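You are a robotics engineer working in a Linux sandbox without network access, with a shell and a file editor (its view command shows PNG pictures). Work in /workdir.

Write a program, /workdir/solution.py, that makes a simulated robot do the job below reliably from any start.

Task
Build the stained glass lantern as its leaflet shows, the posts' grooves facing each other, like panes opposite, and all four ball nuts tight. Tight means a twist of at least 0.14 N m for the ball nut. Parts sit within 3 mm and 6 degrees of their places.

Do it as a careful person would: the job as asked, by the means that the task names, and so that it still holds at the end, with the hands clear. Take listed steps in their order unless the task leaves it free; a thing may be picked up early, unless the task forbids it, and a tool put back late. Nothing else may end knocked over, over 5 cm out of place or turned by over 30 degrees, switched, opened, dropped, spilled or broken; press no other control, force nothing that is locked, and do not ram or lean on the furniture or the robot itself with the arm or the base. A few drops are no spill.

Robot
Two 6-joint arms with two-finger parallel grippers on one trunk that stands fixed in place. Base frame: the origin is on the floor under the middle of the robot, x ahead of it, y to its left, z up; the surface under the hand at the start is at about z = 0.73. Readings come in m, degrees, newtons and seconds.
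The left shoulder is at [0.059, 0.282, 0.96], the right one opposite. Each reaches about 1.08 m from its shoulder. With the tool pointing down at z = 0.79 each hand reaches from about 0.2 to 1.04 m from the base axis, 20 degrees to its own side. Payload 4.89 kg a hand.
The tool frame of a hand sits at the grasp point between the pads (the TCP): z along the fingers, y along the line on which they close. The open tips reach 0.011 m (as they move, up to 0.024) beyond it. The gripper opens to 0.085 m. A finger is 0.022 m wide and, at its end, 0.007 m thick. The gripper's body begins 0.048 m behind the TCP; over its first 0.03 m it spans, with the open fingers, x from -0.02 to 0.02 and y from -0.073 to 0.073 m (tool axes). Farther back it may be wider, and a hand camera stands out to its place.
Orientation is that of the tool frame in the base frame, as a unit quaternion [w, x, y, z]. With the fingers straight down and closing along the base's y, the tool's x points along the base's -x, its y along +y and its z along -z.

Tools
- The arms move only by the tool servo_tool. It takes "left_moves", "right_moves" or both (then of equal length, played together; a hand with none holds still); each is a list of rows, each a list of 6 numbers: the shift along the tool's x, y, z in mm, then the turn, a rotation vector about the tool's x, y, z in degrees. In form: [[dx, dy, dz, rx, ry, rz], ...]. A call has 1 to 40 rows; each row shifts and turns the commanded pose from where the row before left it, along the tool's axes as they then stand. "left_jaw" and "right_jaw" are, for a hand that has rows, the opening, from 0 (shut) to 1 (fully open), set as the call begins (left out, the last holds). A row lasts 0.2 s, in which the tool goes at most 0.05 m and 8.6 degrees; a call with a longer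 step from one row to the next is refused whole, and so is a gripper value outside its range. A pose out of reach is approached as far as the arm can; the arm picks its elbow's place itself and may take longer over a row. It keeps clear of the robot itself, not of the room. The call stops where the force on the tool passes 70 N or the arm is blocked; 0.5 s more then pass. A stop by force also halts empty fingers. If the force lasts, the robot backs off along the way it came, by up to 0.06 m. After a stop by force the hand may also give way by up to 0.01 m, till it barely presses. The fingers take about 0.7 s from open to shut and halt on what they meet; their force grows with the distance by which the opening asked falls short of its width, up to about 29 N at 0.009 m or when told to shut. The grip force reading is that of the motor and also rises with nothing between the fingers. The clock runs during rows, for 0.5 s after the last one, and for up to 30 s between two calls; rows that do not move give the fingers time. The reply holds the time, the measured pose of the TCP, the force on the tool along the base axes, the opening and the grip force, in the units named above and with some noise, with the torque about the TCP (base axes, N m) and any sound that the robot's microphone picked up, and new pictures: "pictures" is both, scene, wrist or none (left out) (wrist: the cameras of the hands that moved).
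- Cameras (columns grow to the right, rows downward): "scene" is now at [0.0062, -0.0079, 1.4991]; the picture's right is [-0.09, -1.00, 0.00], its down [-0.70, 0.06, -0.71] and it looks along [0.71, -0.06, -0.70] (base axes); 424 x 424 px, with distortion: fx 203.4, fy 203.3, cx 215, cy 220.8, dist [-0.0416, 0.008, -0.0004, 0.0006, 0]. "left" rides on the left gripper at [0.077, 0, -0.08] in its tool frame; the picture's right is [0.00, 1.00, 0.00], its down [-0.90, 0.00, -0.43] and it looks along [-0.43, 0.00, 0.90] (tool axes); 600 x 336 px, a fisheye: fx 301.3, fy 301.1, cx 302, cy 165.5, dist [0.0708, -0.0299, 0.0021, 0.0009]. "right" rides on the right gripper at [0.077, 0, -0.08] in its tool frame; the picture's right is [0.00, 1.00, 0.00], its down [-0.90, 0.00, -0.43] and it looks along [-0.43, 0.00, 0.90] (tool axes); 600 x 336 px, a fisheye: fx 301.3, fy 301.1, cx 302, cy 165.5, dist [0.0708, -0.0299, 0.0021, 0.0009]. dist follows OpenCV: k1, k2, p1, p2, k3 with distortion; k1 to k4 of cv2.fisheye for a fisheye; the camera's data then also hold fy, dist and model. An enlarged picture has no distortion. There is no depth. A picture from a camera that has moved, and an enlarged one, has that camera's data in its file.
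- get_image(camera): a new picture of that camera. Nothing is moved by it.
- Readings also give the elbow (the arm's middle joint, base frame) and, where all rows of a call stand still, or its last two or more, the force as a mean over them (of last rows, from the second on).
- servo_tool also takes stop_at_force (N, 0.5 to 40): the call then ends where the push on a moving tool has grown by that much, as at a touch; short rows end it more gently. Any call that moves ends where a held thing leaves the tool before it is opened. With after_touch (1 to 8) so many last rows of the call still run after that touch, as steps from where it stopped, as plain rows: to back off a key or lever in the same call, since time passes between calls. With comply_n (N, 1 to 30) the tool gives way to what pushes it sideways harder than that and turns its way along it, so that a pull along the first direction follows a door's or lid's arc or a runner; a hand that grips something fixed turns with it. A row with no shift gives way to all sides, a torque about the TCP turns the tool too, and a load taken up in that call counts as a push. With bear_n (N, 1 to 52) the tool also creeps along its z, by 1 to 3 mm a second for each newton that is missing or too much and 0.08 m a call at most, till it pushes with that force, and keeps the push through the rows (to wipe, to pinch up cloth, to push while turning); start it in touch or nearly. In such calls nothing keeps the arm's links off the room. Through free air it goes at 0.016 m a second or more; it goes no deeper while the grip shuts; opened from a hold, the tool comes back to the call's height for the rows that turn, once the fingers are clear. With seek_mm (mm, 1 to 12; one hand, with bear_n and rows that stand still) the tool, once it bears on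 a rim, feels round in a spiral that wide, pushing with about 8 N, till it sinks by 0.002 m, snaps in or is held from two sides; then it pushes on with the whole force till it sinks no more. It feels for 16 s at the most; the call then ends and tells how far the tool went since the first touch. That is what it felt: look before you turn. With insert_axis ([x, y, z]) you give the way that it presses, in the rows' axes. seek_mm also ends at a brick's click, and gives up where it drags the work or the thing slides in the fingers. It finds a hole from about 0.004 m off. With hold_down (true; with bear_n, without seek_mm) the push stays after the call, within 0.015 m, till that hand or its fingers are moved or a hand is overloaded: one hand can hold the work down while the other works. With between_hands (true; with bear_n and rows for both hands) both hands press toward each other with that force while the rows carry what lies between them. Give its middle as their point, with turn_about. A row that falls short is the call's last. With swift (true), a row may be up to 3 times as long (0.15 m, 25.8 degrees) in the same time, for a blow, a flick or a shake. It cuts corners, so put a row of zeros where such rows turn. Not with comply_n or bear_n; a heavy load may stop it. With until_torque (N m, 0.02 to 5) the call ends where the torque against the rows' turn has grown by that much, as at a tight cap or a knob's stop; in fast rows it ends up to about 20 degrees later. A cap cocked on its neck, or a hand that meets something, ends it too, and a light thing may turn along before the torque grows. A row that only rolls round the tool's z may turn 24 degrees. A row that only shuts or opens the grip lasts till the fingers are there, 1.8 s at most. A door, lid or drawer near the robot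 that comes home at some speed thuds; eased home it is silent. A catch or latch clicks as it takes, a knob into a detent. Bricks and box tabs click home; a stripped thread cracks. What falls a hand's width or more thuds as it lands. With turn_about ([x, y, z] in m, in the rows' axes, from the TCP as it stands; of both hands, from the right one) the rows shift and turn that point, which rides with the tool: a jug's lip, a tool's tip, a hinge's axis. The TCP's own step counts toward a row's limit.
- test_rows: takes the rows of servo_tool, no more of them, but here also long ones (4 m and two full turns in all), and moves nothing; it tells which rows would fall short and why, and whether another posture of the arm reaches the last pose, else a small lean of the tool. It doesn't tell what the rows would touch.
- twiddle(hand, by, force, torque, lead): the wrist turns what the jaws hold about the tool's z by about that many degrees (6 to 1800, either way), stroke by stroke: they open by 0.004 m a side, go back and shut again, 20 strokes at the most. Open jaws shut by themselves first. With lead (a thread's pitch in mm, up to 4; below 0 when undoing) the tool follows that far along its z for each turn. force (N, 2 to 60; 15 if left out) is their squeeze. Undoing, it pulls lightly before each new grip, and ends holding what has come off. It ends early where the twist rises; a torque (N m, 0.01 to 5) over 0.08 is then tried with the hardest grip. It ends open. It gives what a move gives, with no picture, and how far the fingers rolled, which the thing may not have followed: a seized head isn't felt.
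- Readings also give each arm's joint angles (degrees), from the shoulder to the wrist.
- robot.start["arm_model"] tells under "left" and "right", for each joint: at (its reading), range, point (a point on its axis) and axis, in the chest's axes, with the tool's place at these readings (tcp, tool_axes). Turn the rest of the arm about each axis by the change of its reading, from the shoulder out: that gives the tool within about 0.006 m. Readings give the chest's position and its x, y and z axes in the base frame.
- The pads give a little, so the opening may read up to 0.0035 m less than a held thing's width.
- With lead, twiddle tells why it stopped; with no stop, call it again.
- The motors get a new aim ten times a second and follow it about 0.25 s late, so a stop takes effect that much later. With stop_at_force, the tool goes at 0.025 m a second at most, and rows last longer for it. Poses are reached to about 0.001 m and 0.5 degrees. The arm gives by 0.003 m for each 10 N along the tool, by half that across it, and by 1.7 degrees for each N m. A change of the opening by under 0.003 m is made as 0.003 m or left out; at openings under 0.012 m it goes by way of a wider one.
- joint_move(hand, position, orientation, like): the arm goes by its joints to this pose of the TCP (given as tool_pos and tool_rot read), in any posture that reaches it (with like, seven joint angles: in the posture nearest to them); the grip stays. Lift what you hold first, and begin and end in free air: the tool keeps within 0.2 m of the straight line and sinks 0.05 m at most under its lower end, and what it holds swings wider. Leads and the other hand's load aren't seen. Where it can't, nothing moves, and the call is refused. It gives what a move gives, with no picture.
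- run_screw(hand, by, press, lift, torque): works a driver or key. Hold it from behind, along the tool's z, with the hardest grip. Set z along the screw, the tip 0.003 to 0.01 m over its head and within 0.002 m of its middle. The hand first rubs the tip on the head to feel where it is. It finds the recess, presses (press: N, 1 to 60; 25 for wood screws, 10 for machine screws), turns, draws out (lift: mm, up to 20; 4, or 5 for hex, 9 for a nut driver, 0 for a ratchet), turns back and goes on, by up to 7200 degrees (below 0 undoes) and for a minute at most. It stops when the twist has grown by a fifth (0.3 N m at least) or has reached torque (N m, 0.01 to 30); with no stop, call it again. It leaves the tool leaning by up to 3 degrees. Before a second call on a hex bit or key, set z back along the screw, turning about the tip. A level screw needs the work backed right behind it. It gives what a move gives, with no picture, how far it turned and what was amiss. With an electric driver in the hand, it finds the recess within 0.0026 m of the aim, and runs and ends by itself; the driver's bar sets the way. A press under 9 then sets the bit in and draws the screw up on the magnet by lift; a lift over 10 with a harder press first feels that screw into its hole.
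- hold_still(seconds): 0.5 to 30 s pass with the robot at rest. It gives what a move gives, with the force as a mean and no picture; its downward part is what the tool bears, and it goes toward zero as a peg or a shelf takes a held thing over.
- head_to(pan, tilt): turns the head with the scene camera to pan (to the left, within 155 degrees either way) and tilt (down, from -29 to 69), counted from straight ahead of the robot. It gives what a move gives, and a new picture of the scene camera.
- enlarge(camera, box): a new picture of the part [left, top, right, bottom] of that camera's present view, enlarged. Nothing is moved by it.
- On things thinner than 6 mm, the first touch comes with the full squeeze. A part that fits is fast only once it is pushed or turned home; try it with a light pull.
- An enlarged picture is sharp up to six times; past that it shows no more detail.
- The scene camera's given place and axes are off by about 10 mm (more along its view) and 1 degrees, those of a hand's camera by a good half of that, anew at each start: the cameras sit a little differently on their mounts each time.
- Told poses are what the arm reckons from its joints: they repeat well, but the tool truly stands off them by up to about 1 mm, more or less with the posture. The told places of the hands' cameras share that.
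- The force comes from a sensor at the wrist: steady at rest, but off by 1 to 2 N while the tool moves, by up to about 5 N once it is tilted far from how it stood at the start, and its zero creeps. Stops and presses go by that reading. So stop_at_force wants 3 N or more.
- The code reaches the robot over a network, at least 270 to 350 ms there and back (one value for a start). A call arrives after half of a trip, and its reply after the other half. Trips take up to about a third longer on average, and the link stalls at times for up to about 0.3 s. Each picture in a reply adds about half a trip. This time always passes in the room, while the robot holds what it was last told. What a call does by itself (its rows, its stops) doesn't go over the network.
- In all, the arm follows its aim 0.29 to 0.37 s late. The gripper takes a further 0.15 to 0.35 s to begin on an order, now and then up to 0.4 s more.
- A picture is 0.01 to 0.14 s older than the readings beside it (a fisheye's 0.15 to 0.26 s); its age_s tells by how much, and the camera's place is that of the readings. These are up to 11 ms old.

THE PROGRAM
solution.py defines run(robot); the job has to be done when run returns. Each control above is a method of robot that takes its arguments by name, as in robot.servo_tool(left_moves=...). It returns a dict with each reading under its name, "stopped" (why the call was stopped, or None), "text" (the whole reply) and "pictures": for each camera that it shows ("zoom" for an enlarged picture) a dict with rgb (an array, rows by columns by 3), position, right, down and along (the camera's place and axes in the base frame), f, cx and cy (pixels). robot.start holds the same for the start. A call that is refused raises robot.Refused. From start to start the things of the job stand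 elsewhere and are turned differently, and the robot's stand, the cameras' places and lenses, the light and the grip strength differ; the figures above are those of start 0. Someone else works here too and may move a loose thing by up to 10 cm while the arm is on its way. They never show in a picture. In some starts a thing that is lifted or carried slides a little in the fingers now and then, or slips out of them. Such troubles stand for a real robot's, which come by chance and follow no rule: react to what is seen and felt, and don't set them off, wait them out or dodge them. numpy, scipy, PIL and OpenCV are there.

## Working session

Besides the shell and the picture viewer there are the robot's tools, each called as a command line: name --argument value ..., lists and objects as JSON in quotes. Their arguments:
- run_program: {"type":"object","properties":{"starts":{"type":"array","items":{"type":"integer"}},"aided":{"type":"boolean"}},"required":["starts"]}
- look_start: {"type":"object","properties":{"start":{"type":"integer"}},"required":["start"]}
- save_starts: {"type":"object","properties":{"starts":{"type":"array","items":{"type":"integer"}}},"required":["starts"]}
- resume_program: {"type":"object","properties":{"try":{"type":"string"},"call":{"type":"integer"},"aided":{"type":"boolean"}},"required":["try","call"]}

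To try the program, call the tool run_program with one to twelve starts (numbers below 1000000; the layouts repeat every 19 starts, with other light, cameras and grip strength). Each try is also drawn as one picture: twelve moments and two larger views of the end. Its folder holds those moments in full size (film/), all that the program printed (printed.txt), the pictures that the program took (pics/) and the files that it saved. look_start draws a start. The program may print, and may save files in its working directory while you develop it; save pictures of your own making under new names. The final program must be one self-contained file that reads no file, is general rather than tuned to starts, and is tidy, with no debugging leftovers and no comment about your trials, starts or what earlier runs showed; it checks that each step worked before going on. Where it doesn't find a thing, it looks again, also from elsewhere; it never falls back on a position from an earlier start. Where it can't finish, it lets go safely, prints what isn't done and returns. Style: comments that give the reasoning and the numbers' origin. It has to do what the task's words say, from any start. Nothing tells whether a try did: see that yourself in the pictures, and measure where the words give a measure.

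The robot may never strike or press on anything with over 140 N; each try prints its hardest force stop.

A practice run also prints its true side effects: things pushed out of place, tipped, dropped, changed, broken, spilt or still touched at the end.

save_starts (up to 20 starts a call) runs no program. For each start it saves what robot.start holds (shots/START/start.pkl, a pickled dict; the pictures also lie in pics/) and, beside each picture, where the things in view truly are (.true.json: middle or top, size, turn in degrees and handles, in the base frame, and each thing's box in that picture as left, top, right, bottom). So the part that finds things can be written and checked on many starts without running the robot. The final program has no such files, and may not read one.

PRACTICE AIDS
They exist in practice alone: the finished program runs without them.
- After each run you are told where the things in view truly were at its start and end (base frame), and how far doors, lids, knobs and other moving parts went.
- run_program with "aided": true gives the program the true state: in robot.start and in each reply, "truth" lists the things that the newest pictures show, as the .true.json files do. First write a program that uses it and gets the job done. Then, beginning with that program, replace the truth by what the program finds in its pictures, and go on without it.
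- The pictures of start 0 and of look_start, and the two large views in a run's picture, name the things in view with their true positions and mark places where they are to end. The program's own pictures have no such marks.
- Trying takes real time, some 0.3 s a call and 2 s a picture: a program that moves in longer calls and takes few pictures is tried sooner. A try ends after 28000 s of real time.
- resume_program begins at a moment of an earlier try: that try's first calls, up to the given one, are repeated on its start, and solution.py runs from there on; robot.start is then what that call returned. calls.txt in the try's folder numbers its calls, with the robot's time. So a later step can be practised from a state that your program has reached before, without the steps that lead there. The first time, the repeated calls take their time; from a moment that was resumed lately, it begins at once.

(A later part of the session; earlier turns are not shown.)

```bash
cd /workdir; cat src/c_vision.py src/d_arm.py
```

```text
# ---------------------------------------------------------------- fitting shapes to pictures

class Picture:
    """An enlarged (so undistorted) picture, with the pose of the tool that carried the camera."""

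    def __init__(self, data, hand):
        self.rgb, self.f, self.middle = data['rgb'], data['f'], np.array([data['cx'], data['cy']])
        axes = Rotation.from_matrix(np.array([data['right'], data['down'], data['along']]).T).as_matrix()
        self.tool = pose(np.array(data['position']) * 1000, axes) @ inv(MOUNT)
        self.hand, self.own = hand, finger_cover(hand.opening) + hand.carried
        self.plain = False      # a plain picture shows outlines only
        # Logarithms make an edge equally strong in light and in shadow; the 25 tames dark grain.
        self.logs = np.log(cv2.GaussianBlur(self.rgb.astype(np.float32), (0, 0), 0.8) + 25)

    @property
    def camera(self):
        return self.tool @ self.hand.mount

    def pixels(self, points):
        """Pixels of points in the camera's frame."""
        return points[:, :2] / np.maximum(points[:, 2:], 1) * self.f + self.middle

    def project(self, points):
        return self.pixels(apply(inv(self.camera), np.reshape(points, (-1, 3))))

    def holds(self, uv, margin=4):
        height, width = self.rgb.shape[:2]
        return ((uv > margin) & (uv < [width - 1 - margin, height - 1 - margin])).all(-1)

    def cover(self):
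        """The hand's own fingers and what they carry, in the base frame."""
        return self.own.placed(self.tool)


def hidden(points, shape):
    """Which points lie behind the shape; both in the camera's frame."""
    quads = shape.vertices[shape.faces]
    normals = np.cross(quads[:, 2] - quads[:, 0], quads[:, 3] - quads[:, 1])
    offsets = (normals * quads[:, 0]).sum(1)
    share = offsets / (points @ normals.T + 1e-12)
    hit = (share > 0) & (share < 1 - 0.8 / np.linalg.norm(points, axis=1, keepdims=True))
    for k in range(4):
        hit &= points @ (np.cross(quads[:, k], quads[:, (k + 1) % 4]) * np.sign(offsets)[:, None]).T >= 0
    return hit.any(1)


def silhouette(picture, vertices, faces):
    """What these faces, given in the camera's frame, cover of the picture, at half its size."""
    mask = np.zeros(picture.rgb[::2, ::2].shape[:2], np.uint8)
    for quad in np.round(np.clip(picture.pixels(vertices), -1e4, 1e4)[faces] * 4).astype(np.int32):
        cv2.fillConvexPoly(mask, quad, 1, shift=3)
    return mask


def edge_points(picture, shape, spacing):
    """Evenly spaced visible points on the edges of a shape that is given in the camera's frame."""
    V, quads, edges = shape.vertices, shape.vertices[shape.faces], shape.edges
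    facing = (np.cross(quads[:, 2] - quads[:, 0], quads[:, 3] - quads[:, 1]) * quads[:, 0]).sum(1) > 0
    edges = edges[((edges[:, 2] < 0) | (facing[edges[:, 2]] != facing[edges[:, 3]])) & (V[edges[:, :2], 2] > 15).all(1)]
    along = picture.pixels(V[edges[:, 1]]) - picture.pixels(V[edges[:, 0]])
    lengths = np.linalg.norm(along, axis=1)
    ends = np.r_[0, np.cumsum(np.minimum(lengths, 1500))]
    marks = np.arange(spacing / 2, ends[-1], spacing)
    k = np.searchsorted(ends, marks, 'right') - 1
    i, j, t = edges[k, 0], edges[k, 1], (marks - ends[k]) / (ends[k + 1] - ends[k])
    t = (t * V[i, 2] / (t * V[i, 2] + (1 - t) * V[j, 2]))[:, None]
    points = V[i] * (1 - t) + V[j] * t
    uv = picture.pixels(points)
    ok = picture.holds(uv)
    if picture.plain:
        body = silhouette(picture, V, shape.faces[np.isin(shape.faces[:, 0], shape.edges[:, :2])])
        ok[ok] = cv2.erode(body, np.ones((3, 3), np.uint8))[tuple(np.round(uv[ok, ::-1].T / 2).astype(int))] == 0
    ok[ok] = ~hidden(points[ok], shape)
    return i[ok], j[ok], t[ok], uv[ok], (along[k] / lengths[k, None])[ok]


def edges_near(picture, uv, tangents, reach):
    """Offsets and strengths (0 to 1) of the four strongest parallel edges within reach of each point."""
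    normals, steps = tangents[:, ::-1] * [-1, 1], np.arange(-reach - 2, reach + 3)
    lines = []
    for side in (-2, 0, 2):
        grid = (uv[:, None] + normals[:, None] * steps[:, None] + tangents[:, None] * side).astype(np.float32)
        lines.append(cv2.remap(picture.logs, grid[..., 0], grid[..., 1], cv2.INTER_LINEAR,
                               borderMode=cv2.BORDER_REPLICATE))
    mean = sum(lines) / 3
    slope = (np.linalg.norm(mean[:, 2:] - mean[:, :-2], axis=2) / 2
             - np.linalg.norm(lines[2] - lines[0], axis=2)[:, 1:-1] / 4)
    left, mid, right = slope[:, :-2], slope[:, 1:-1], slope[:, 2:]
    peaks = np.where((mid >= left) & (mid > right), np.maximum(mid - 0.008, 0), 0)     # 0.008 is grain
    offsets = steps[2:-2] + np.clip((left - right) / np.minimum(2 * (left + right - 2 * mid), -1e-9), -0.5, 0.5)
    best = np.argsort(-peaks, 1)[:, :4]
    peaks = np.take_along_axis(peaks, best, 1)
    return normals, np.take_along_axis(offsets, best, 1), peaks / (peaks + 0.04)


def fit(pictures, scene, spread, reaches, start=None, spacing=5):
    """Finds the parameters x at which the edges of scene(x) lie on edges of the pictures.

    scene(x) gives one shape for each picture, in its camera's frame; spread says how far from 0
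    each parameter may be. Each model point is drawn softly to the edges near it, less and less far.
    Returns x and, for each picture, the share of the points that ended on an edge.
    """
    spread = np.asarray(spread, float)
    x = np.zeros(len(spread)) if start is None else np.array(start, float)
    quality = np.zeros(len(pictures))
    for reach in reaches:
        moved = [scene(x + 0.01 * step) for step in np.eye(len(x))]
        rows = []
        for n, (picture, shape) in enumerate(zip(pictures, scene(x))):
            i, j, t, uv, tangents = edge_points(picture, shape, spacing)
            if len(i) >= 12:
                normals, offsets, strengths = edges_near(picture, uv, tangents, reach)
                slopes = [((picture.pixels(m[n].vertices[i] * (1 - t) + m[n].vertices[j] * t) - uv) * normals).sum(1)
                          for m in moved]
                rows.append((np.transpose(slopes) / 0.01, offsets, strengths, np.full(len(i), n)))
        if not rows:
            return x, np.zeros(len(pictures))
        J, offsets, strengths, owner = (np.concatenate(part) for part in zip(*rows))
        dx = np.zeros(len(x))
        for sigma in np.geomspace(reach / 2, max(reach / 8, 0.8), 12):
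            pull = strengths * np.exp(-0.5 * ((offsets - (J @ dx)[:, None]) / sigma) ** 2)
            pull /= pull.sum(1, keepdims=True) + 0.3
            weight = 0.25 / sigma ** 2          # neighbouring points err alike, so four count as one
            dx = np.linalg.solve(J.T @ (J * pull.sum(1, keepdims=True)) * weight + np.diag(spread ** -2),
                                 J.T @ (pull * offsets).sum(1) * weight - x / spread ** 2)
        x = x + dx
        near = ((np.abs(offsets - (J @ dx)[:, None]) < 1.6) * strengths).max(1)
        quality = np.array([np.minimum(near[owner == n] * 4, 1).mean() if (owner == n).any() else 0.0
                            for n in range(len(pictures))])
    return x, quality


def fit_pose(pictures, shape, guess, spread, reaches=(16, 8, 4, 3), axes=None, others=None, spacing=5):
    """Pose of one shape near a guess, and the share of its edges that the worst picture confirms.
    spread: shifts along and turns about the given axes. others: a shape that may stand in front."""
    axes = shift(*at(guess)) if axes is None else axes
    rest = inv(axes) @ guess
    cameras = [inv(p.camera) for p in pictures]
    covers = [(p.cover() if others is None else p.cover() + others.blind()).placed(c) for p, c in zip(pictures, cameras)]

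    def scene(x):
        return [shape.placed(c @ axes @ nudge(x) @ rest) + cover for c, cover in zip(cameras, covers)]
    x, quality = fit(pictures, scene, np.maximum(spread, 1e-3), reaches, spacing=spacing)
    return axes @ nudge(x) @ rest, float(quality.min())

# ---------------------------------------------------------------- room and arm

class Trouble(Exception):
    """A step did not work; the text says why."""


class Lost(Trouble):
    """What a hand held has left its fingers."""


class Room:
    """What the arms must keep clear of, as named lists of boxes (pose of the middle, half sizes)."""

    def __init__(self):
        self.things, self.lists = {}, {}
        self.put('table', np.eye(4), [(-300, 1700, -1500, 1500, 500, TABLE)])
        self.put('trunk', np.eye(4), [(-165, 165, -520, 520, 580, 820), (-110, 50, -70, 70, 800, 1600)])

    def put(self, name, T, boxes):
        """Boxes are (x0, x1, y0, y1, z0, z1) in the frame T."""
        self.things[name] = [(T @ shift(*np.reshape(b, (3, 2)).mean(1)), np.ptp(np.reshape(b, (3, 2)), axis=1) / 2)
                             for b in boxes]
        self.lists = {}

    def remove(self, name):
        self.put(name, np.eye(4), [])

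    def gaps(self, balls, without=()):
        """For each ball, how far it stays from the nearest thing."""
        if without not in self.lists:
            boxes = [b for name, part in self.things.items() for b in part if name not in without]
            self.lists[without] = np.array([b[0] for b in boxes]), np.array([b[1] for b in boxes])
        poses, halves = self.lists[without]
        out = np.abs((balls[None, :, :3] - poses[:, None, :3, 3]) @ poses[:, :3, :3]) - halves[:, None]
        return (np.linalg.norm(np.maximum(out, 0), axis=2) + np.minimum(out.max(2), 0)).min(0) - balls[:, 3]


def hand_pose(place, yaw, pitch=0.0):
    """Fingers down. At yaw 0 the camera is on the robot's side; pitch above 0 raises the camera."""
    return pose(place, rot(Z * yaw) @ rot(Y * (180 + pitch)))


def moved_balls(T, balls):
    return np.c_[apply(T, balls[:, :3]), balls[:, 3]]


def ball_gap(some, others):
    return (np.linalg.norm(some[:, None, :3] - others[:, :3], axis=2) - some[:, 3:] - others[:, 3]).min()


def between(start, goal, step, turn):
    """Evenly spaced poses after start, up to goal."""
    way, angle = at(goal) - at(start), rotvec(inv(start) @ goal)
    count = max(int(np.ceil(max(norm(way) / step, norm(angle) / turn))), 1)
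    return [pose(at(start) + way * k / count, start[:3, :3] @ rot(angle * k / count)) for k in range(1, count)] + [goal]


class Arm:
    """The kinematics of one arm in its usual, elbow-up posture. The lengths are those of arm_model."""
    UPPER, FORE, SIDE, WRIST, HAND = 425.0, 392.0, 133.3, 100.0, 242.0

    def __init__(self, side, start):
        self.sign = 1 if side == 'right' else -1
        self.foot = (np.array(start['chest position']) + start['arm_model'][side]['point'][0]) * 1000

    def joints(self, T):
        """(heading, shoulder, elbow, wrist pitch, wrist tilt, roll) for a tool pose, or None."""
        z = T[:3, 2]
        wrist = at(T) - self.HAND * z - self.foot
        radius = np.hypot(wrist[0], wrist[1])
        if radius < self.SIDE + 60:
            return None
        turn = heading(wrist) - self.sign * np.degrees(np.arcsin(self.SIDE / radius))
        R = rot(Z * turn)
        across = R[:, 1]
        link = unit(np.cross(z, across))
        end = (wrist - self.WRIST * link) @ R
        cosine = (end[0] ** 2 + end[2] ** 2 - self.UPPER ** 2 - self.FORE ** 2) / (2 * self.UPPER * self.FORE)
        if abs(cosine) > 1:
            return None
        elbow = np.arccos(cosine)
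        shoulder = np.arctan2(end[0], end[2]) - np.arctan2(self.FORE * np.sin(elbow), self.UPPER + self.FORE * cosine)
        pitch, tilt = np.arctan2(-link[2], link @ R[:, 0]), np.arcsin(np.clip(z @ across, -1, 1))
        roll = np.arctan2(np.cross(-link, T[:3, 0]) @ z, -link @ T[:3, 0])
        return np.r_[turn, np.degrees([shoulder, elbow, pitch, tilt, roll])]

    def chain(self, q):
        """Tool pose, and the places of the elbow and the three wrist joints."""
        R = rot(Z * q[0])
        elbow = self.foot + R @ rot(Y * q[1]) @ Z * self.UPPER
        first = elbow + R @ rot(Y * (q[1] + q[2])) @ Z * self.FORE
        second = first + R[:, 1] * self.sign * self.SIDE
        R = R @ rot(Y * q[3])
        third = second + R[:, 0] * self.WRIST
        R = R @ rot(X * q[4]) @ rot(Y * 180) @ rot(Z * q[5])
        return pose(third + R[:, 2] * self.HAND, R), np.array([elbow, first, second, third])

    @staticmethod
    def allowed(q, spare=0):
        """Within the joint ranges of arm_model, and clear of the stretched arm and the wrist's dead point."""
        return (q is not None and -85 < q[1] < 105 and 14 + spare < q[2] < 158 and -55 < q[1] + q[2] - q[3] < 260
                and abs(q[4]) < 68 and abs(q[5]) < 172)

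    def balls(self, q):
        """Forearm and wrist as balls. The housing at the forearm's end stands out by 70 mm."""
        elbow, first, second, third = self.chain(q)[1]
        return np.array([(*elbow, 80), *((*(elbow + (first - elbow) * k), 48) for k in (0.3, 0.5, 0.7, 0.85)),
                         (*first, 72), (*(first + second) / 2, 48), (*second, 62), (*third, 62)])
```

```bash
cd /workdir; cat src/e_hand.py src/f_survey.py
```

```text
class Hand:
    """One arm with its gripper and camera: readings, pictures and checked moves."""

    def __init__(self, robot, side, room):
        self.robot, self.side, self.room = robot, side, room
        self.arm = Arm(side, robot.start)
        self.lens = {k: v for k, v in robot.start['pictures'][side].items() if k != 'rgb'}
        self.mount = MOUNT
        self.wood = None                    # the table's colour in this camera
        self.table = TABLE                  # the table's height as this arm reckons
        self.carry()
        self.slips = []                     # the camera's told place less the one that the readings give
        self.other = None
        self.read(robot.start)
        self.parked = self.balls()

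    def read(self, reply):
        w, x, y, z = reply[self.side + '_tool_rot']
        self.pose = pose(np.array(reply[self.side + '_tool_pos']) * 1000, Rotation.from_quat([x, y, z, w]).as_matrix())
        self.force = np.array(reply[self.side + '_force'], float)
        self.torque = np.array(reply[self.side + '_ft_torque'], float)
        self.opening = reply[self.side + '_grip_width'] * 1000
        self.stopped, self.text = reply['stopped'], reply['text']

    def carry(self, part=None):
        """Notes what the hand holds, in the tool frame: as balls to keep clear, and as a shape that blocks the view."""
        self.load = moved_balls(part.held, part.kind.balls) if part else np.zeros((0, 4))
        self.carried = part.kind.bulk.placed(part.held) if part else NOTHING

    # ---- plain moves

    def play(self, poses, opening=None, **options):
        """Runs through these tool poses, one row each; returns why it stopped, or None.
        Rows count from the commanded pose, which lies within a millimetre of the measured one."""
        if opening is not None:
            options[self.side + '_jaw'] = float(np.clip(opening / 85, 0, 1))
        steps = [inv(a) @ b for a, b in zip([self.pose] + poses, poses)]
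        rows = [np.round([*at(s), *rotvec(s)], 4).tolist() for s in steps]
        for first in range(0, len(rows), 40):
            self.read(self.robot.servo_tool(**{self.side + '_moves': rows[first:first + 40]}, **options))
            if len(self.load) and 'left the tool' in (self.stopped or ''):
                raise Lost('it slipped out of the fingers')
            if self.stopped:
                break
        return self.stopped

    def line(self, goal, step=35.0, turn=7.0, rest=0, **options):
        return self.play(between(self.pose, goal, step, turn) + [goal] * rest, **options)

    def rest(self, rows=3, **options):
        return self.play([self.pose] * rows, **options)

    def move(self, way, step=15.0, **options):
        return self.line(shift(*way) @ self.pose, step, **options)

    def settle(self, goal, point=(0, 0, 0), within=0.3, tries=10):
        """Brings a point that rides with the tool to its place; across the tool it counts most.
        The joints stick and then overshoot by some 0.3 mm, so small misses are corrected only in part."""
        for _ in range(tries):
            miss, twist = apply(goal, point) - apply(self.pose, point), rotvec(goal @ inv(self.pose))
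            if norm(miss @ goal[:3, :3] * [1, 1, 0.4]) < within and norm(twist) < 0.45:
                break
            pivot = shift(*apply(self.pose, point))
            step = np.r_[miss * max(0.55, 1 - 0.35 / max(norm(miss), 0.1)), twist * (0.8 if norm(twist) > 0.35 else 0)]
            if self.line(pivot @ nudge(step) @ inv(pivot) @ self.pose, 10, rest=2):
                break

    # ---- planned moves

    def balls(self):
        q = self.arm.joints(self.pose)
        return np.vstack([moved_balls(self.pose, hand_balls(self.opening)), self.arm.balls(q)])

    def clearance(self, T, opening=None, without=(), load=None):
        """The least gap of hand, load and arm at this tool pose; far below zero if it is out of reach."""
        q = self.arm.joints(T)
        if not self.arm.allowed(q):
            return -1e3
        own = moved_balls(T, hand_balls(round(self.opening if opening is None else opening)))
        load = moved_balls(T, self.load if load is None else load)
        links = self.arm.balls(q)
        # The links' places are known less well than the fingers', and the other arm's least.
        return min(self.room.gaps(np.vstack([own, load]), without).min(), self.room.gaps(links).min() - 10,
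                   ball_gap(np.vstack([own[-8:], load]), links[:6]),
                   ball_gap(np.vstack([own[-8:], load, links]), self.other.parked) - 25)

    def sweep(self, start, goal):
        """Poses on a straight way, along which the last joint turns evenly and so stays within its range."""
        rolls = [self.arm.joints(T) for T in (start, goal)]
        if any(q is None for q in rolls):
            return None
        axis = np.cross(start[:3, 2], goal[:3, 2])
        swing = unit(axis) * np.degrees(np.arctan2(norm(axis), start[:3, 2] @ goal[:3, 2]))
        change = rolls[1] - rolls[0]
        count = int(max(norm(at(goal) - at(start)) / 35, (norm(swing) + abs(change[5]) + abs(change[0])) / 8)) + 1
        poses = []
        for k in np.arange(1, count) / count:
            q = self.arm.joints(pose(at(start) * (1 - k) + at(goal) * k, rot(swing * k) @ start[:3, :3]))
            if q is None:
                return None
            poses.append(self.arm.chain(np.r_[q[:5], rolls[0][5] + change[5] * k])[0])
        return poses + [goal]

    def raised(self, T, height):
        """This pose lifted to a height, and drawn toward the shoulder if the arm needs that."""
        T = shift(z=max(height - T[2, 3], 0)) @ T
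        for _ in range(30):
            if self.arm.allowed(self.arm.joints(T), 3):
                break
            T = shift(*unit((self.arm.foot - at(T)) * [1, 1, 0]) * 10) @ T
        return T

    def route(self, goal, opening=None, margin=15.0):
        """A clear way to the goal: straight, over the top, or by way of the open space before the robot."""
        start = self.pose
        opening = max(self.opening, opening or 0)
        ends = [min(self.clearance(T, opening), margin) - 1 for T in (start, goal)]
        if ends[1] < -1:
            return None
        options = [[]]
        for hub in (False, True):
            for height in (850, 900, 950, 1000, 1050, 1100):
                middle = (480, -self.arm.sign * 170, height)
                options.append([self.raised(start, height), *[pose(middle, T) for T in (start, goal) if hub],
                                self.raised(goal, height)])
        for stops in options:
            legs = [self.sweep(a, b) for a, b in zip([start] + stops, stops + [goal])
                    if not np.allclose(a, b, atol=1e-4)]
            if any(leg is None for leg in legs):
                continue
            poses = [start]
            for T in sum(legs, []):
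                poses += between(poses[-1], T, 45, 8.4)
            # Over its ends the way may be as tight as they are; it has to open out from there.
            if all(self.clearance(T, opening) >= min(margin, *(gap + 0.1 * norm((at(T) - at(end))[:2])
                                                               for gap, end in zip(ends, (start, goal))))
                   for a, b in zip(poses, poses[1:]) for T in between(a, b, 18, 8.5)):
                return poses[1:] or [goal]
        return None

    def travel(self, goal, opening=None, rest=2):
        opening = None if len(self.load) else opening
        poses = self.route(goal, opening)
        if poses is None:
            raise Trouble(f'the {self.side} hand has no clear way')
        if self.play(poses + [goal] * rest, opening):
            raise Trouble(f'the {self.side} hand was stopped on its way: {self.stopped}')

    def effort(self, T):
        """A rough count of the rows that it takes to get to a pose."""
        here, there = self.arm.joints(self.pose), self.arm.joints(T)
        return norm(at(T) - at(self.pose)) / 35 + np.abs(there - here)[3:].sum() / 8

    def park(self):
        """Draws the hand back over the near edge of the table, out of the other arm's way."""
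        self.travel(hand_pose((370, -self.arm.sign * 330, 1080), 0), 85, rest=0)
        self.parked = self.balls()

    # ---- looking

    def viewpoint(self, target, distance, yaw, slant):
        """Tool pose from which the camera sees the target in the free part of its picture, 18 degrees
        from the fingers' direction, along a line that is slant degrees off the vertical."""
        T = hand_pose((0, 0, 0), yaw, 18 - slant)
        return pose(target - apply(T, at(self.mount) + rot(Y * -18) @ Z * distance), T)

    def yaw(self):
        return heading(-self.pose[:3, 0])

    def look(self, target, distance, yaw, slant, opening, through=None, taken=()):
        """Goes to a free viewpoint as near to the wish as can be. With through (names that do not count)
        nothing may stand in the line of sight; taken are camera poses from which the view has to differ."""
        options = sorted(((abs(turn) / 30 + abs(tip) / 12 + far * 8, distance * (1 + far), yaw + turn, slant + tip)
                          for turn in range(-180, 180, 20) for tip in (0, -12, 12, -24, 24) for far in (0, 0.25, 0.6)))
        for _, *view in options:
            T = self.viewpoint(target, *view)
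            ray = at(T @ self.mount) - target
            sight = np.array([(*(target + unit(ray) * d), 9) for d in range(22, 200, 12)])
            if (any(unit(ray) @ unit(at(camera) - target) > np.cos(np.radians(20)) for camera in taken)
                    or through is not None and self.room.gaps(sight, through + ('tray', 'rack')).min() < 0):
                continue
            if self.clearance(T, max(opening, self.opening)) > 18 and self.route(T, opening):
                return self.travel(T, opening, 3)
        raise Trouble(f'the {self.side} hand has no place to look from')

    def box_round(self, points, margin=1.15):
        """The box of the fisheye picture that holds these points; no enlargement is sharp past six times."""
        seen = apply(inv(self.pose @ self.mount), np.reshape(points, (-1, 3)))
        radius = np.hypot(seen[:, 0], seen[:, 1])
        angle = np.arctan2(radius, seen[:, 2])
        bent = angle * np.polyval(np.r_[self.lens['dist'][::-1], 1], angle ** 2)
        uv = seen[:, :2] * (self.lens['f'] * bent / np.maximum(radius, 1e-6))[:, None] + [self.lens['cx'], self.lens['cy']]
        half = np.clip(np.ptp(uv, axis=0).max() / 2 * margin, 50, 168)
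        middle = np.clip((uv.min(0) + uv.max(0)) / 2, half, np.array([600, 336]) - half)
        return [int(round(v)) for v in (*(middle - half), *(middle + half))]

    def picture(self, box):
        picture = Picture(self.robot.enlarge(camera=self.side, box=box)['pictures']['zoom'], self)
        # The camera's told pose is finer than the readings but stands off them by a nearly fixed amount.
        tool = picture.tool
        self.slips.append(np.r_[at(tool) - at(self.pose), rotvec(tool @ inv(self.pose))])
        slip = np.median(self.slips[-9:], axis=0)
        picture.tool = pose(at(tool) - slip[:3], rot(-slip[3:]) @ tool[:3, :3])
        return picture

    def picture_of(self, points, margin=1.15):
        return self.picture(self.box_round(points, margin))


# ---------------------------------------------------------------- finding things by their colour

def tints(rgb):
    """Per pixel: log red/green, log green/blue and log green. Shade changes only the last;
    the 45 makes up for the cameras' darkening of dark tones."""
    logs = np.log(cv2.GaussianBlur(rgb.astype(np.float32), (0, 0), 1.2) + 45)
    return np.dstack([logs[..., 0] - logs[..., 1], logs[..., 1] - logs[..., 2], logs[..., 1]])


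def table_tint(pictures):
    """The table's colour as one camera sees it: it fills most of the pictures and is yellower than walls and floor."""
    pixels = np.vstack([tints(p.rgb)[::6, ::6, :2].reshape(-1, 2) for p in pictures])
    guess = np.median(pixels[pixels[:, 1] > np.percentile(pixels[:, 1], 45)], axis=0)
    return np.median(pixels[(np.abs(pixels - guess) < (0.06, 0.1)).all(1)], axis=0)


def against_table(picture):
    """The tints less those of the lit table in the same picture, which takes out cast and exposure."""
    out = tints(picture.rgb) - np.r_[picture.hand.wood, 0].astype(np.float32)
    pixels = out[::4, ::4].reshape(-1, 3)
    wood = pixels[(np.abs(pixels[:, :2]) < (0.06, 0.1)).all(1), 2]
    wood = wood if len(wood) > 0.04 * len(pixels) else pixels[:, 2] - 0.3       # else paper or wall fills it
    out[..., 2] -= np.median(wood[wood > np.percentile(wood, 80) - 0.2])
    return out


def ramp(value, zero, one):
    return np.clip((value - zero) / (one - zero), 0, 1)


# How much a pixel looks like each material. Measured against the table: brass (0.07, 0.6, -0.2), in a
# highlight (0.05, 0.35, 0.4); roof (-0.64, 0.75, 0); base (-0.21, -0.31, -0.6); posts and frame
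# (0.12, 0.23, -0.2); wax and paper (-0.12, -0.2, 0.4); boards (0, -0.02, -0.35).
MATERIALS = {
    'brass': lambda a, b, l: ramp(a, -0.15, -0.05) * ramp(b, 0.15, 0.28) * ramp(b - 2.5 * a, 0.08, 0.2),
    'green': lambda a, b, l: ramp(a, -0.15, -0.35) * ramp(b, 0, 0.2),
    'navy': lambda a, b, l: ramp(a, -0.1, -0.16) * ramp(b, -0.15, -0.23) * ramp(l, -0.2, -0.4),
    'beech': lambda a, b, l: ramp(a, 0.04, 0.085) * ramp(b, 0.06, 0.14) * ramp(b - 2.5 * a, 0.25, 0.1),
    'white': lambda a, b, l: ramp(b, -0.08, -0.14) * ramp(l, 0, 0.2),
    'board': lambda a, b, l: ramp(l, -0.12, -0.25) * ramp(a, -0.14, -0.1),
    'wood': lambda a, b, l: ramp(a + b, -0.24, -0.18) * ramp(l, -0.85, -0.7),
    'glass': lambda a, b, l: np.maximum(ramp(np.abs(a), 0.08, 0.14), ramp(np.abs(b), 0.12, 0.22)),
    'bare': lambda a, b, l: ramp(np.abs(a), 0.08, 0.06) * ramp(np.abs(b), 0.18, 0.14) * ramp(l, -0.3, -0.24),
}


class Overview:
    """Pictures of the table, laid out flat as maps. Rows run along x and columns along y."""

    def __init__(self, pictures, middle=(680, -150), reach=610, step=2.0):
        self.pictures, self.tints, self.step = pictures, [against_table(p) for p in pictures], step
        self.xs, self.ys = (np.arange(m - reach, m + reach, step) for m in middle[:2])
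        self.grid = np.stack(np.meshgrid(self.xs, self.ys, indexing='ij'), -1)
        self.free = [1 - cv2.resize(silhouette(p, apply(inv(p.hand.mount), p.own.vertices), p.own.faces), p.rgb.shape[1::-1])
                     for p in pictures]

    def hide(self, boxes, margin=3.0):
        """Takes no more notice of what these boxes cover in the pictures."""
        for T, half in boxes:
            corners = apply(T, (half + margin) * [(x, y, z) for x, y in CORNERS for z in (-1, 1)])
            for picture, free in zip(self.pictures, self.free):
                uv = np.clip(picture.project(corners), -3e4, 3e4)
                cv2.fillConvexPoly(free, cv2.convexHull(uv.astype(np.int32)), 0)

    def layer(self, material, height):
        """Map of a material at a height over the table, each spot from the picture that looks
        straightest down on it; and where any picture shows it."""
        points = np.dstack([self.grid, np.full(self.grid.shape[:2], TABLE + height)]).reshape(-1, 3)
        out, nearest = np.zeros(self.grid.shape[:2], np.float32), np.full(self.grid.shape[:2], np.inf)
        for picture, tint, free in zip(self.pictures, self.tints, self.free):
            u, v = picture.project(points).T.reshape(2, *out.shape).astype(np.float32)
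            away = np.linalg.norm(self.grid - at(picture.camera)[:2], axis=2)
            use = (cv2.remap(free, u, v, cv2.INTER_NEAREST) > 0) & (away < nearest)
            share = cv2.blur(MATERIALS[material](*cv2.split(tint)), (3, 3))
            out[use], nearest[use] = cv2.remap(share, u, v, cv2.INTER_LINEAR)[use], away[use]
        return out, np.isfinite(nearest)

    def spots(self, material, heights, pattern, size, yaws, least=0.45):
        """(score, x, y, yaw) of the places where a pattern fits best. pattern(x, y) gives where the
        material has to be and where it must not be; the score is the difference of the two shares."""
        image = np.mean([self.layer(material, h)[0] for h in heights], axis=0)
        span = np.arange(-(size // self.step), size // self.step + 1) * self.step
        local = np.stack(np.meshgrid(span, span, indexing='ij'), -1)
        scores = []
        for yaw in yaws:
            inside, outside = pattern(*np.moveaxis(local @ rot(Z * yaw)[:2, :2], -1, 0))
            kernel = (inside / inside.sum() - outside / outside.sum()).astype(np.float32)
            scores.append(cv2.filter2D(image, -1, kernel, borderType=cv2.BORDER_CONSTANT))
        best, found = cv2.GaussianBlur(np.max(scores, axis=0), (0, 0), 0.7), []
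        while best.max() > least:
            i, j = np.unravel_index(best.argmax(), best.shape)
            found.append((float(best[i, j]), *self.grid[i, j], yaws[np.argmax([s[i, j] for s in scores])]))
            best[np.linalg.norm(self.grid - self.grid[i, j], axis=2) < 0.8 * size] = 0
        return found


def discs(inner, gap, outer):
    return lambda x, y: (np.hypot(x, y) < inner, (np.hypot(x, y) > gap) & (np.hypot(x, y) < outer))


def squares(hole, half, rim, longer=0.0):
    def pattern(x, y):
        m = np.maximum(np.abs(x) - longer, np.abs(y))
        return (m > hole + 2) & (m < half - 2), (m < hole - 2) | ((m > half + 3) & (m < half + rim))
    return pattern


def post_row(x, y):
    away = np.hypot(x, np.abs(np.abs(y) - PITCH) - PITCH / 2)
    return away < 9, (away > 16) & (away < 28)


# For each kind of part: material, heights, pattern, the pattern's radius, the turns to try.
LOOKS = {
    'base': ('navy', [16], squares(-9, 66, 20), 120, range(0, 90, 5)),
    'frame': ('beech', [29], squares(31, 59, 14), 102, range(0, 90, 5)),
    'tray': ('board', [BOARD], squares(-99, 104.5, 45, 30.5), 234, range(0, 180, 3)),
    'roof': ('green', [22], squares(-9, 32, 14), 64, range(0, 90, 8)),
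    'light': ('white', [18], discs(16, 27, 36), 36, [0]),
    'dish': ('brass', [12], discs(21, 28, 36), 36, [0]),
    'nut': ('brass', [13], discs(9, 17, 24), 24, [0]),
    'rack': ('beech', [20, 45, 70, 95, 116], post_row, 96, range(-90, 90, 3)),
    'standing post': ('beech', [20, 45, 70, 95, 116], discs(9, 17, 26), 26, [0]),
    'post': ('beech', [18], squares(-99, 10, 14, 45), 74, range(0, 180, 4)),
    'pane': ('glass', [8], squares(-99, 38.5, 14, 15.5), 86, range(0, 180, 4)),
}


def room_limits(overview):
    """The table's back and right edge, where the walls are, and the foot line of each leaflet."""
    wood, seen = overview.layer('wood', 0)
    top = cv2.morphologyEx((wood > 0.5).astype(np.uint8), cv2.MORPH_OPEN, np.ones((9, 9), np.uint8))
    _, labels, stats, _ = cv2.connectedComponentsWithStats(top)
    top = labels == 1 + stats[1:, cv2.CC_STAT_AREA].argmax()
    rows = top.sum(1) > 100
    right = np.median(overview.ys[top[rows].argmax(1)])
    back = np.median(overview.xs[::-1][top[::-1, (overview.ys > right + 20) & (overview.ys < right + 150)].argmax(0)])
    # A leaflet is a big sheet of paper on the table; its printed pictures are holes in it.
    paper = (seen & (wood < 0.5) & (overview.layer('navy', 0)[0] < 0.5)).astype(np.uint8)
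    paper[(overview.xs < overview.xs[rows].min() + 250) | (overview.xs > back - 12)] = 0
    paper[:, (overview.ys < right + 60)] = 0
    paper = cv2.morphologyEx(cv2.morphologyEx(paper, cv2.MORPH_OPEN, np.ones((4, 4), np.uint8)), cv2.MORPH_CLOSE,
                             np.ones((5, 5), np.uint8))
    count, labels, stats, _ = cv2.connectedComponentsWithStats(paper)
    sheets = []
    for k in range(1, count):
        cells = overview.grid[labels == k]
        if stats[k, cv2.CC_STAT_AREA] * overview.step ** 2 > 9000 and np.ptp(cells[:, 1]) > 200:
            hull = cv2.convexHull(cells.astype(np.float32))[:, 0]
            # Its foot is the longest side of its outline that faces the robot.
            a, b = max(zip(hull, np.roll(hull, -1, axis=0)),
                       key=lambda e: (e[0][1] - e[1][1]) * (abs(e[0][0] - e[1][0]) < 0.6 * abs(e[0][1] - e[1][1])))
            T = flat((*(a + b) / 2, TABLE), heading(a - b) - 90)
            local = apply(inv(T), np.c_[cells, np.zeros(len(cells))])
            across = local[local[:, 0] < 25, 1]
            sheets.append((T @ shift(y=(across.max() + across.min()) / 2), np.ptp(across) / 2))
    return back, right, sheets
```

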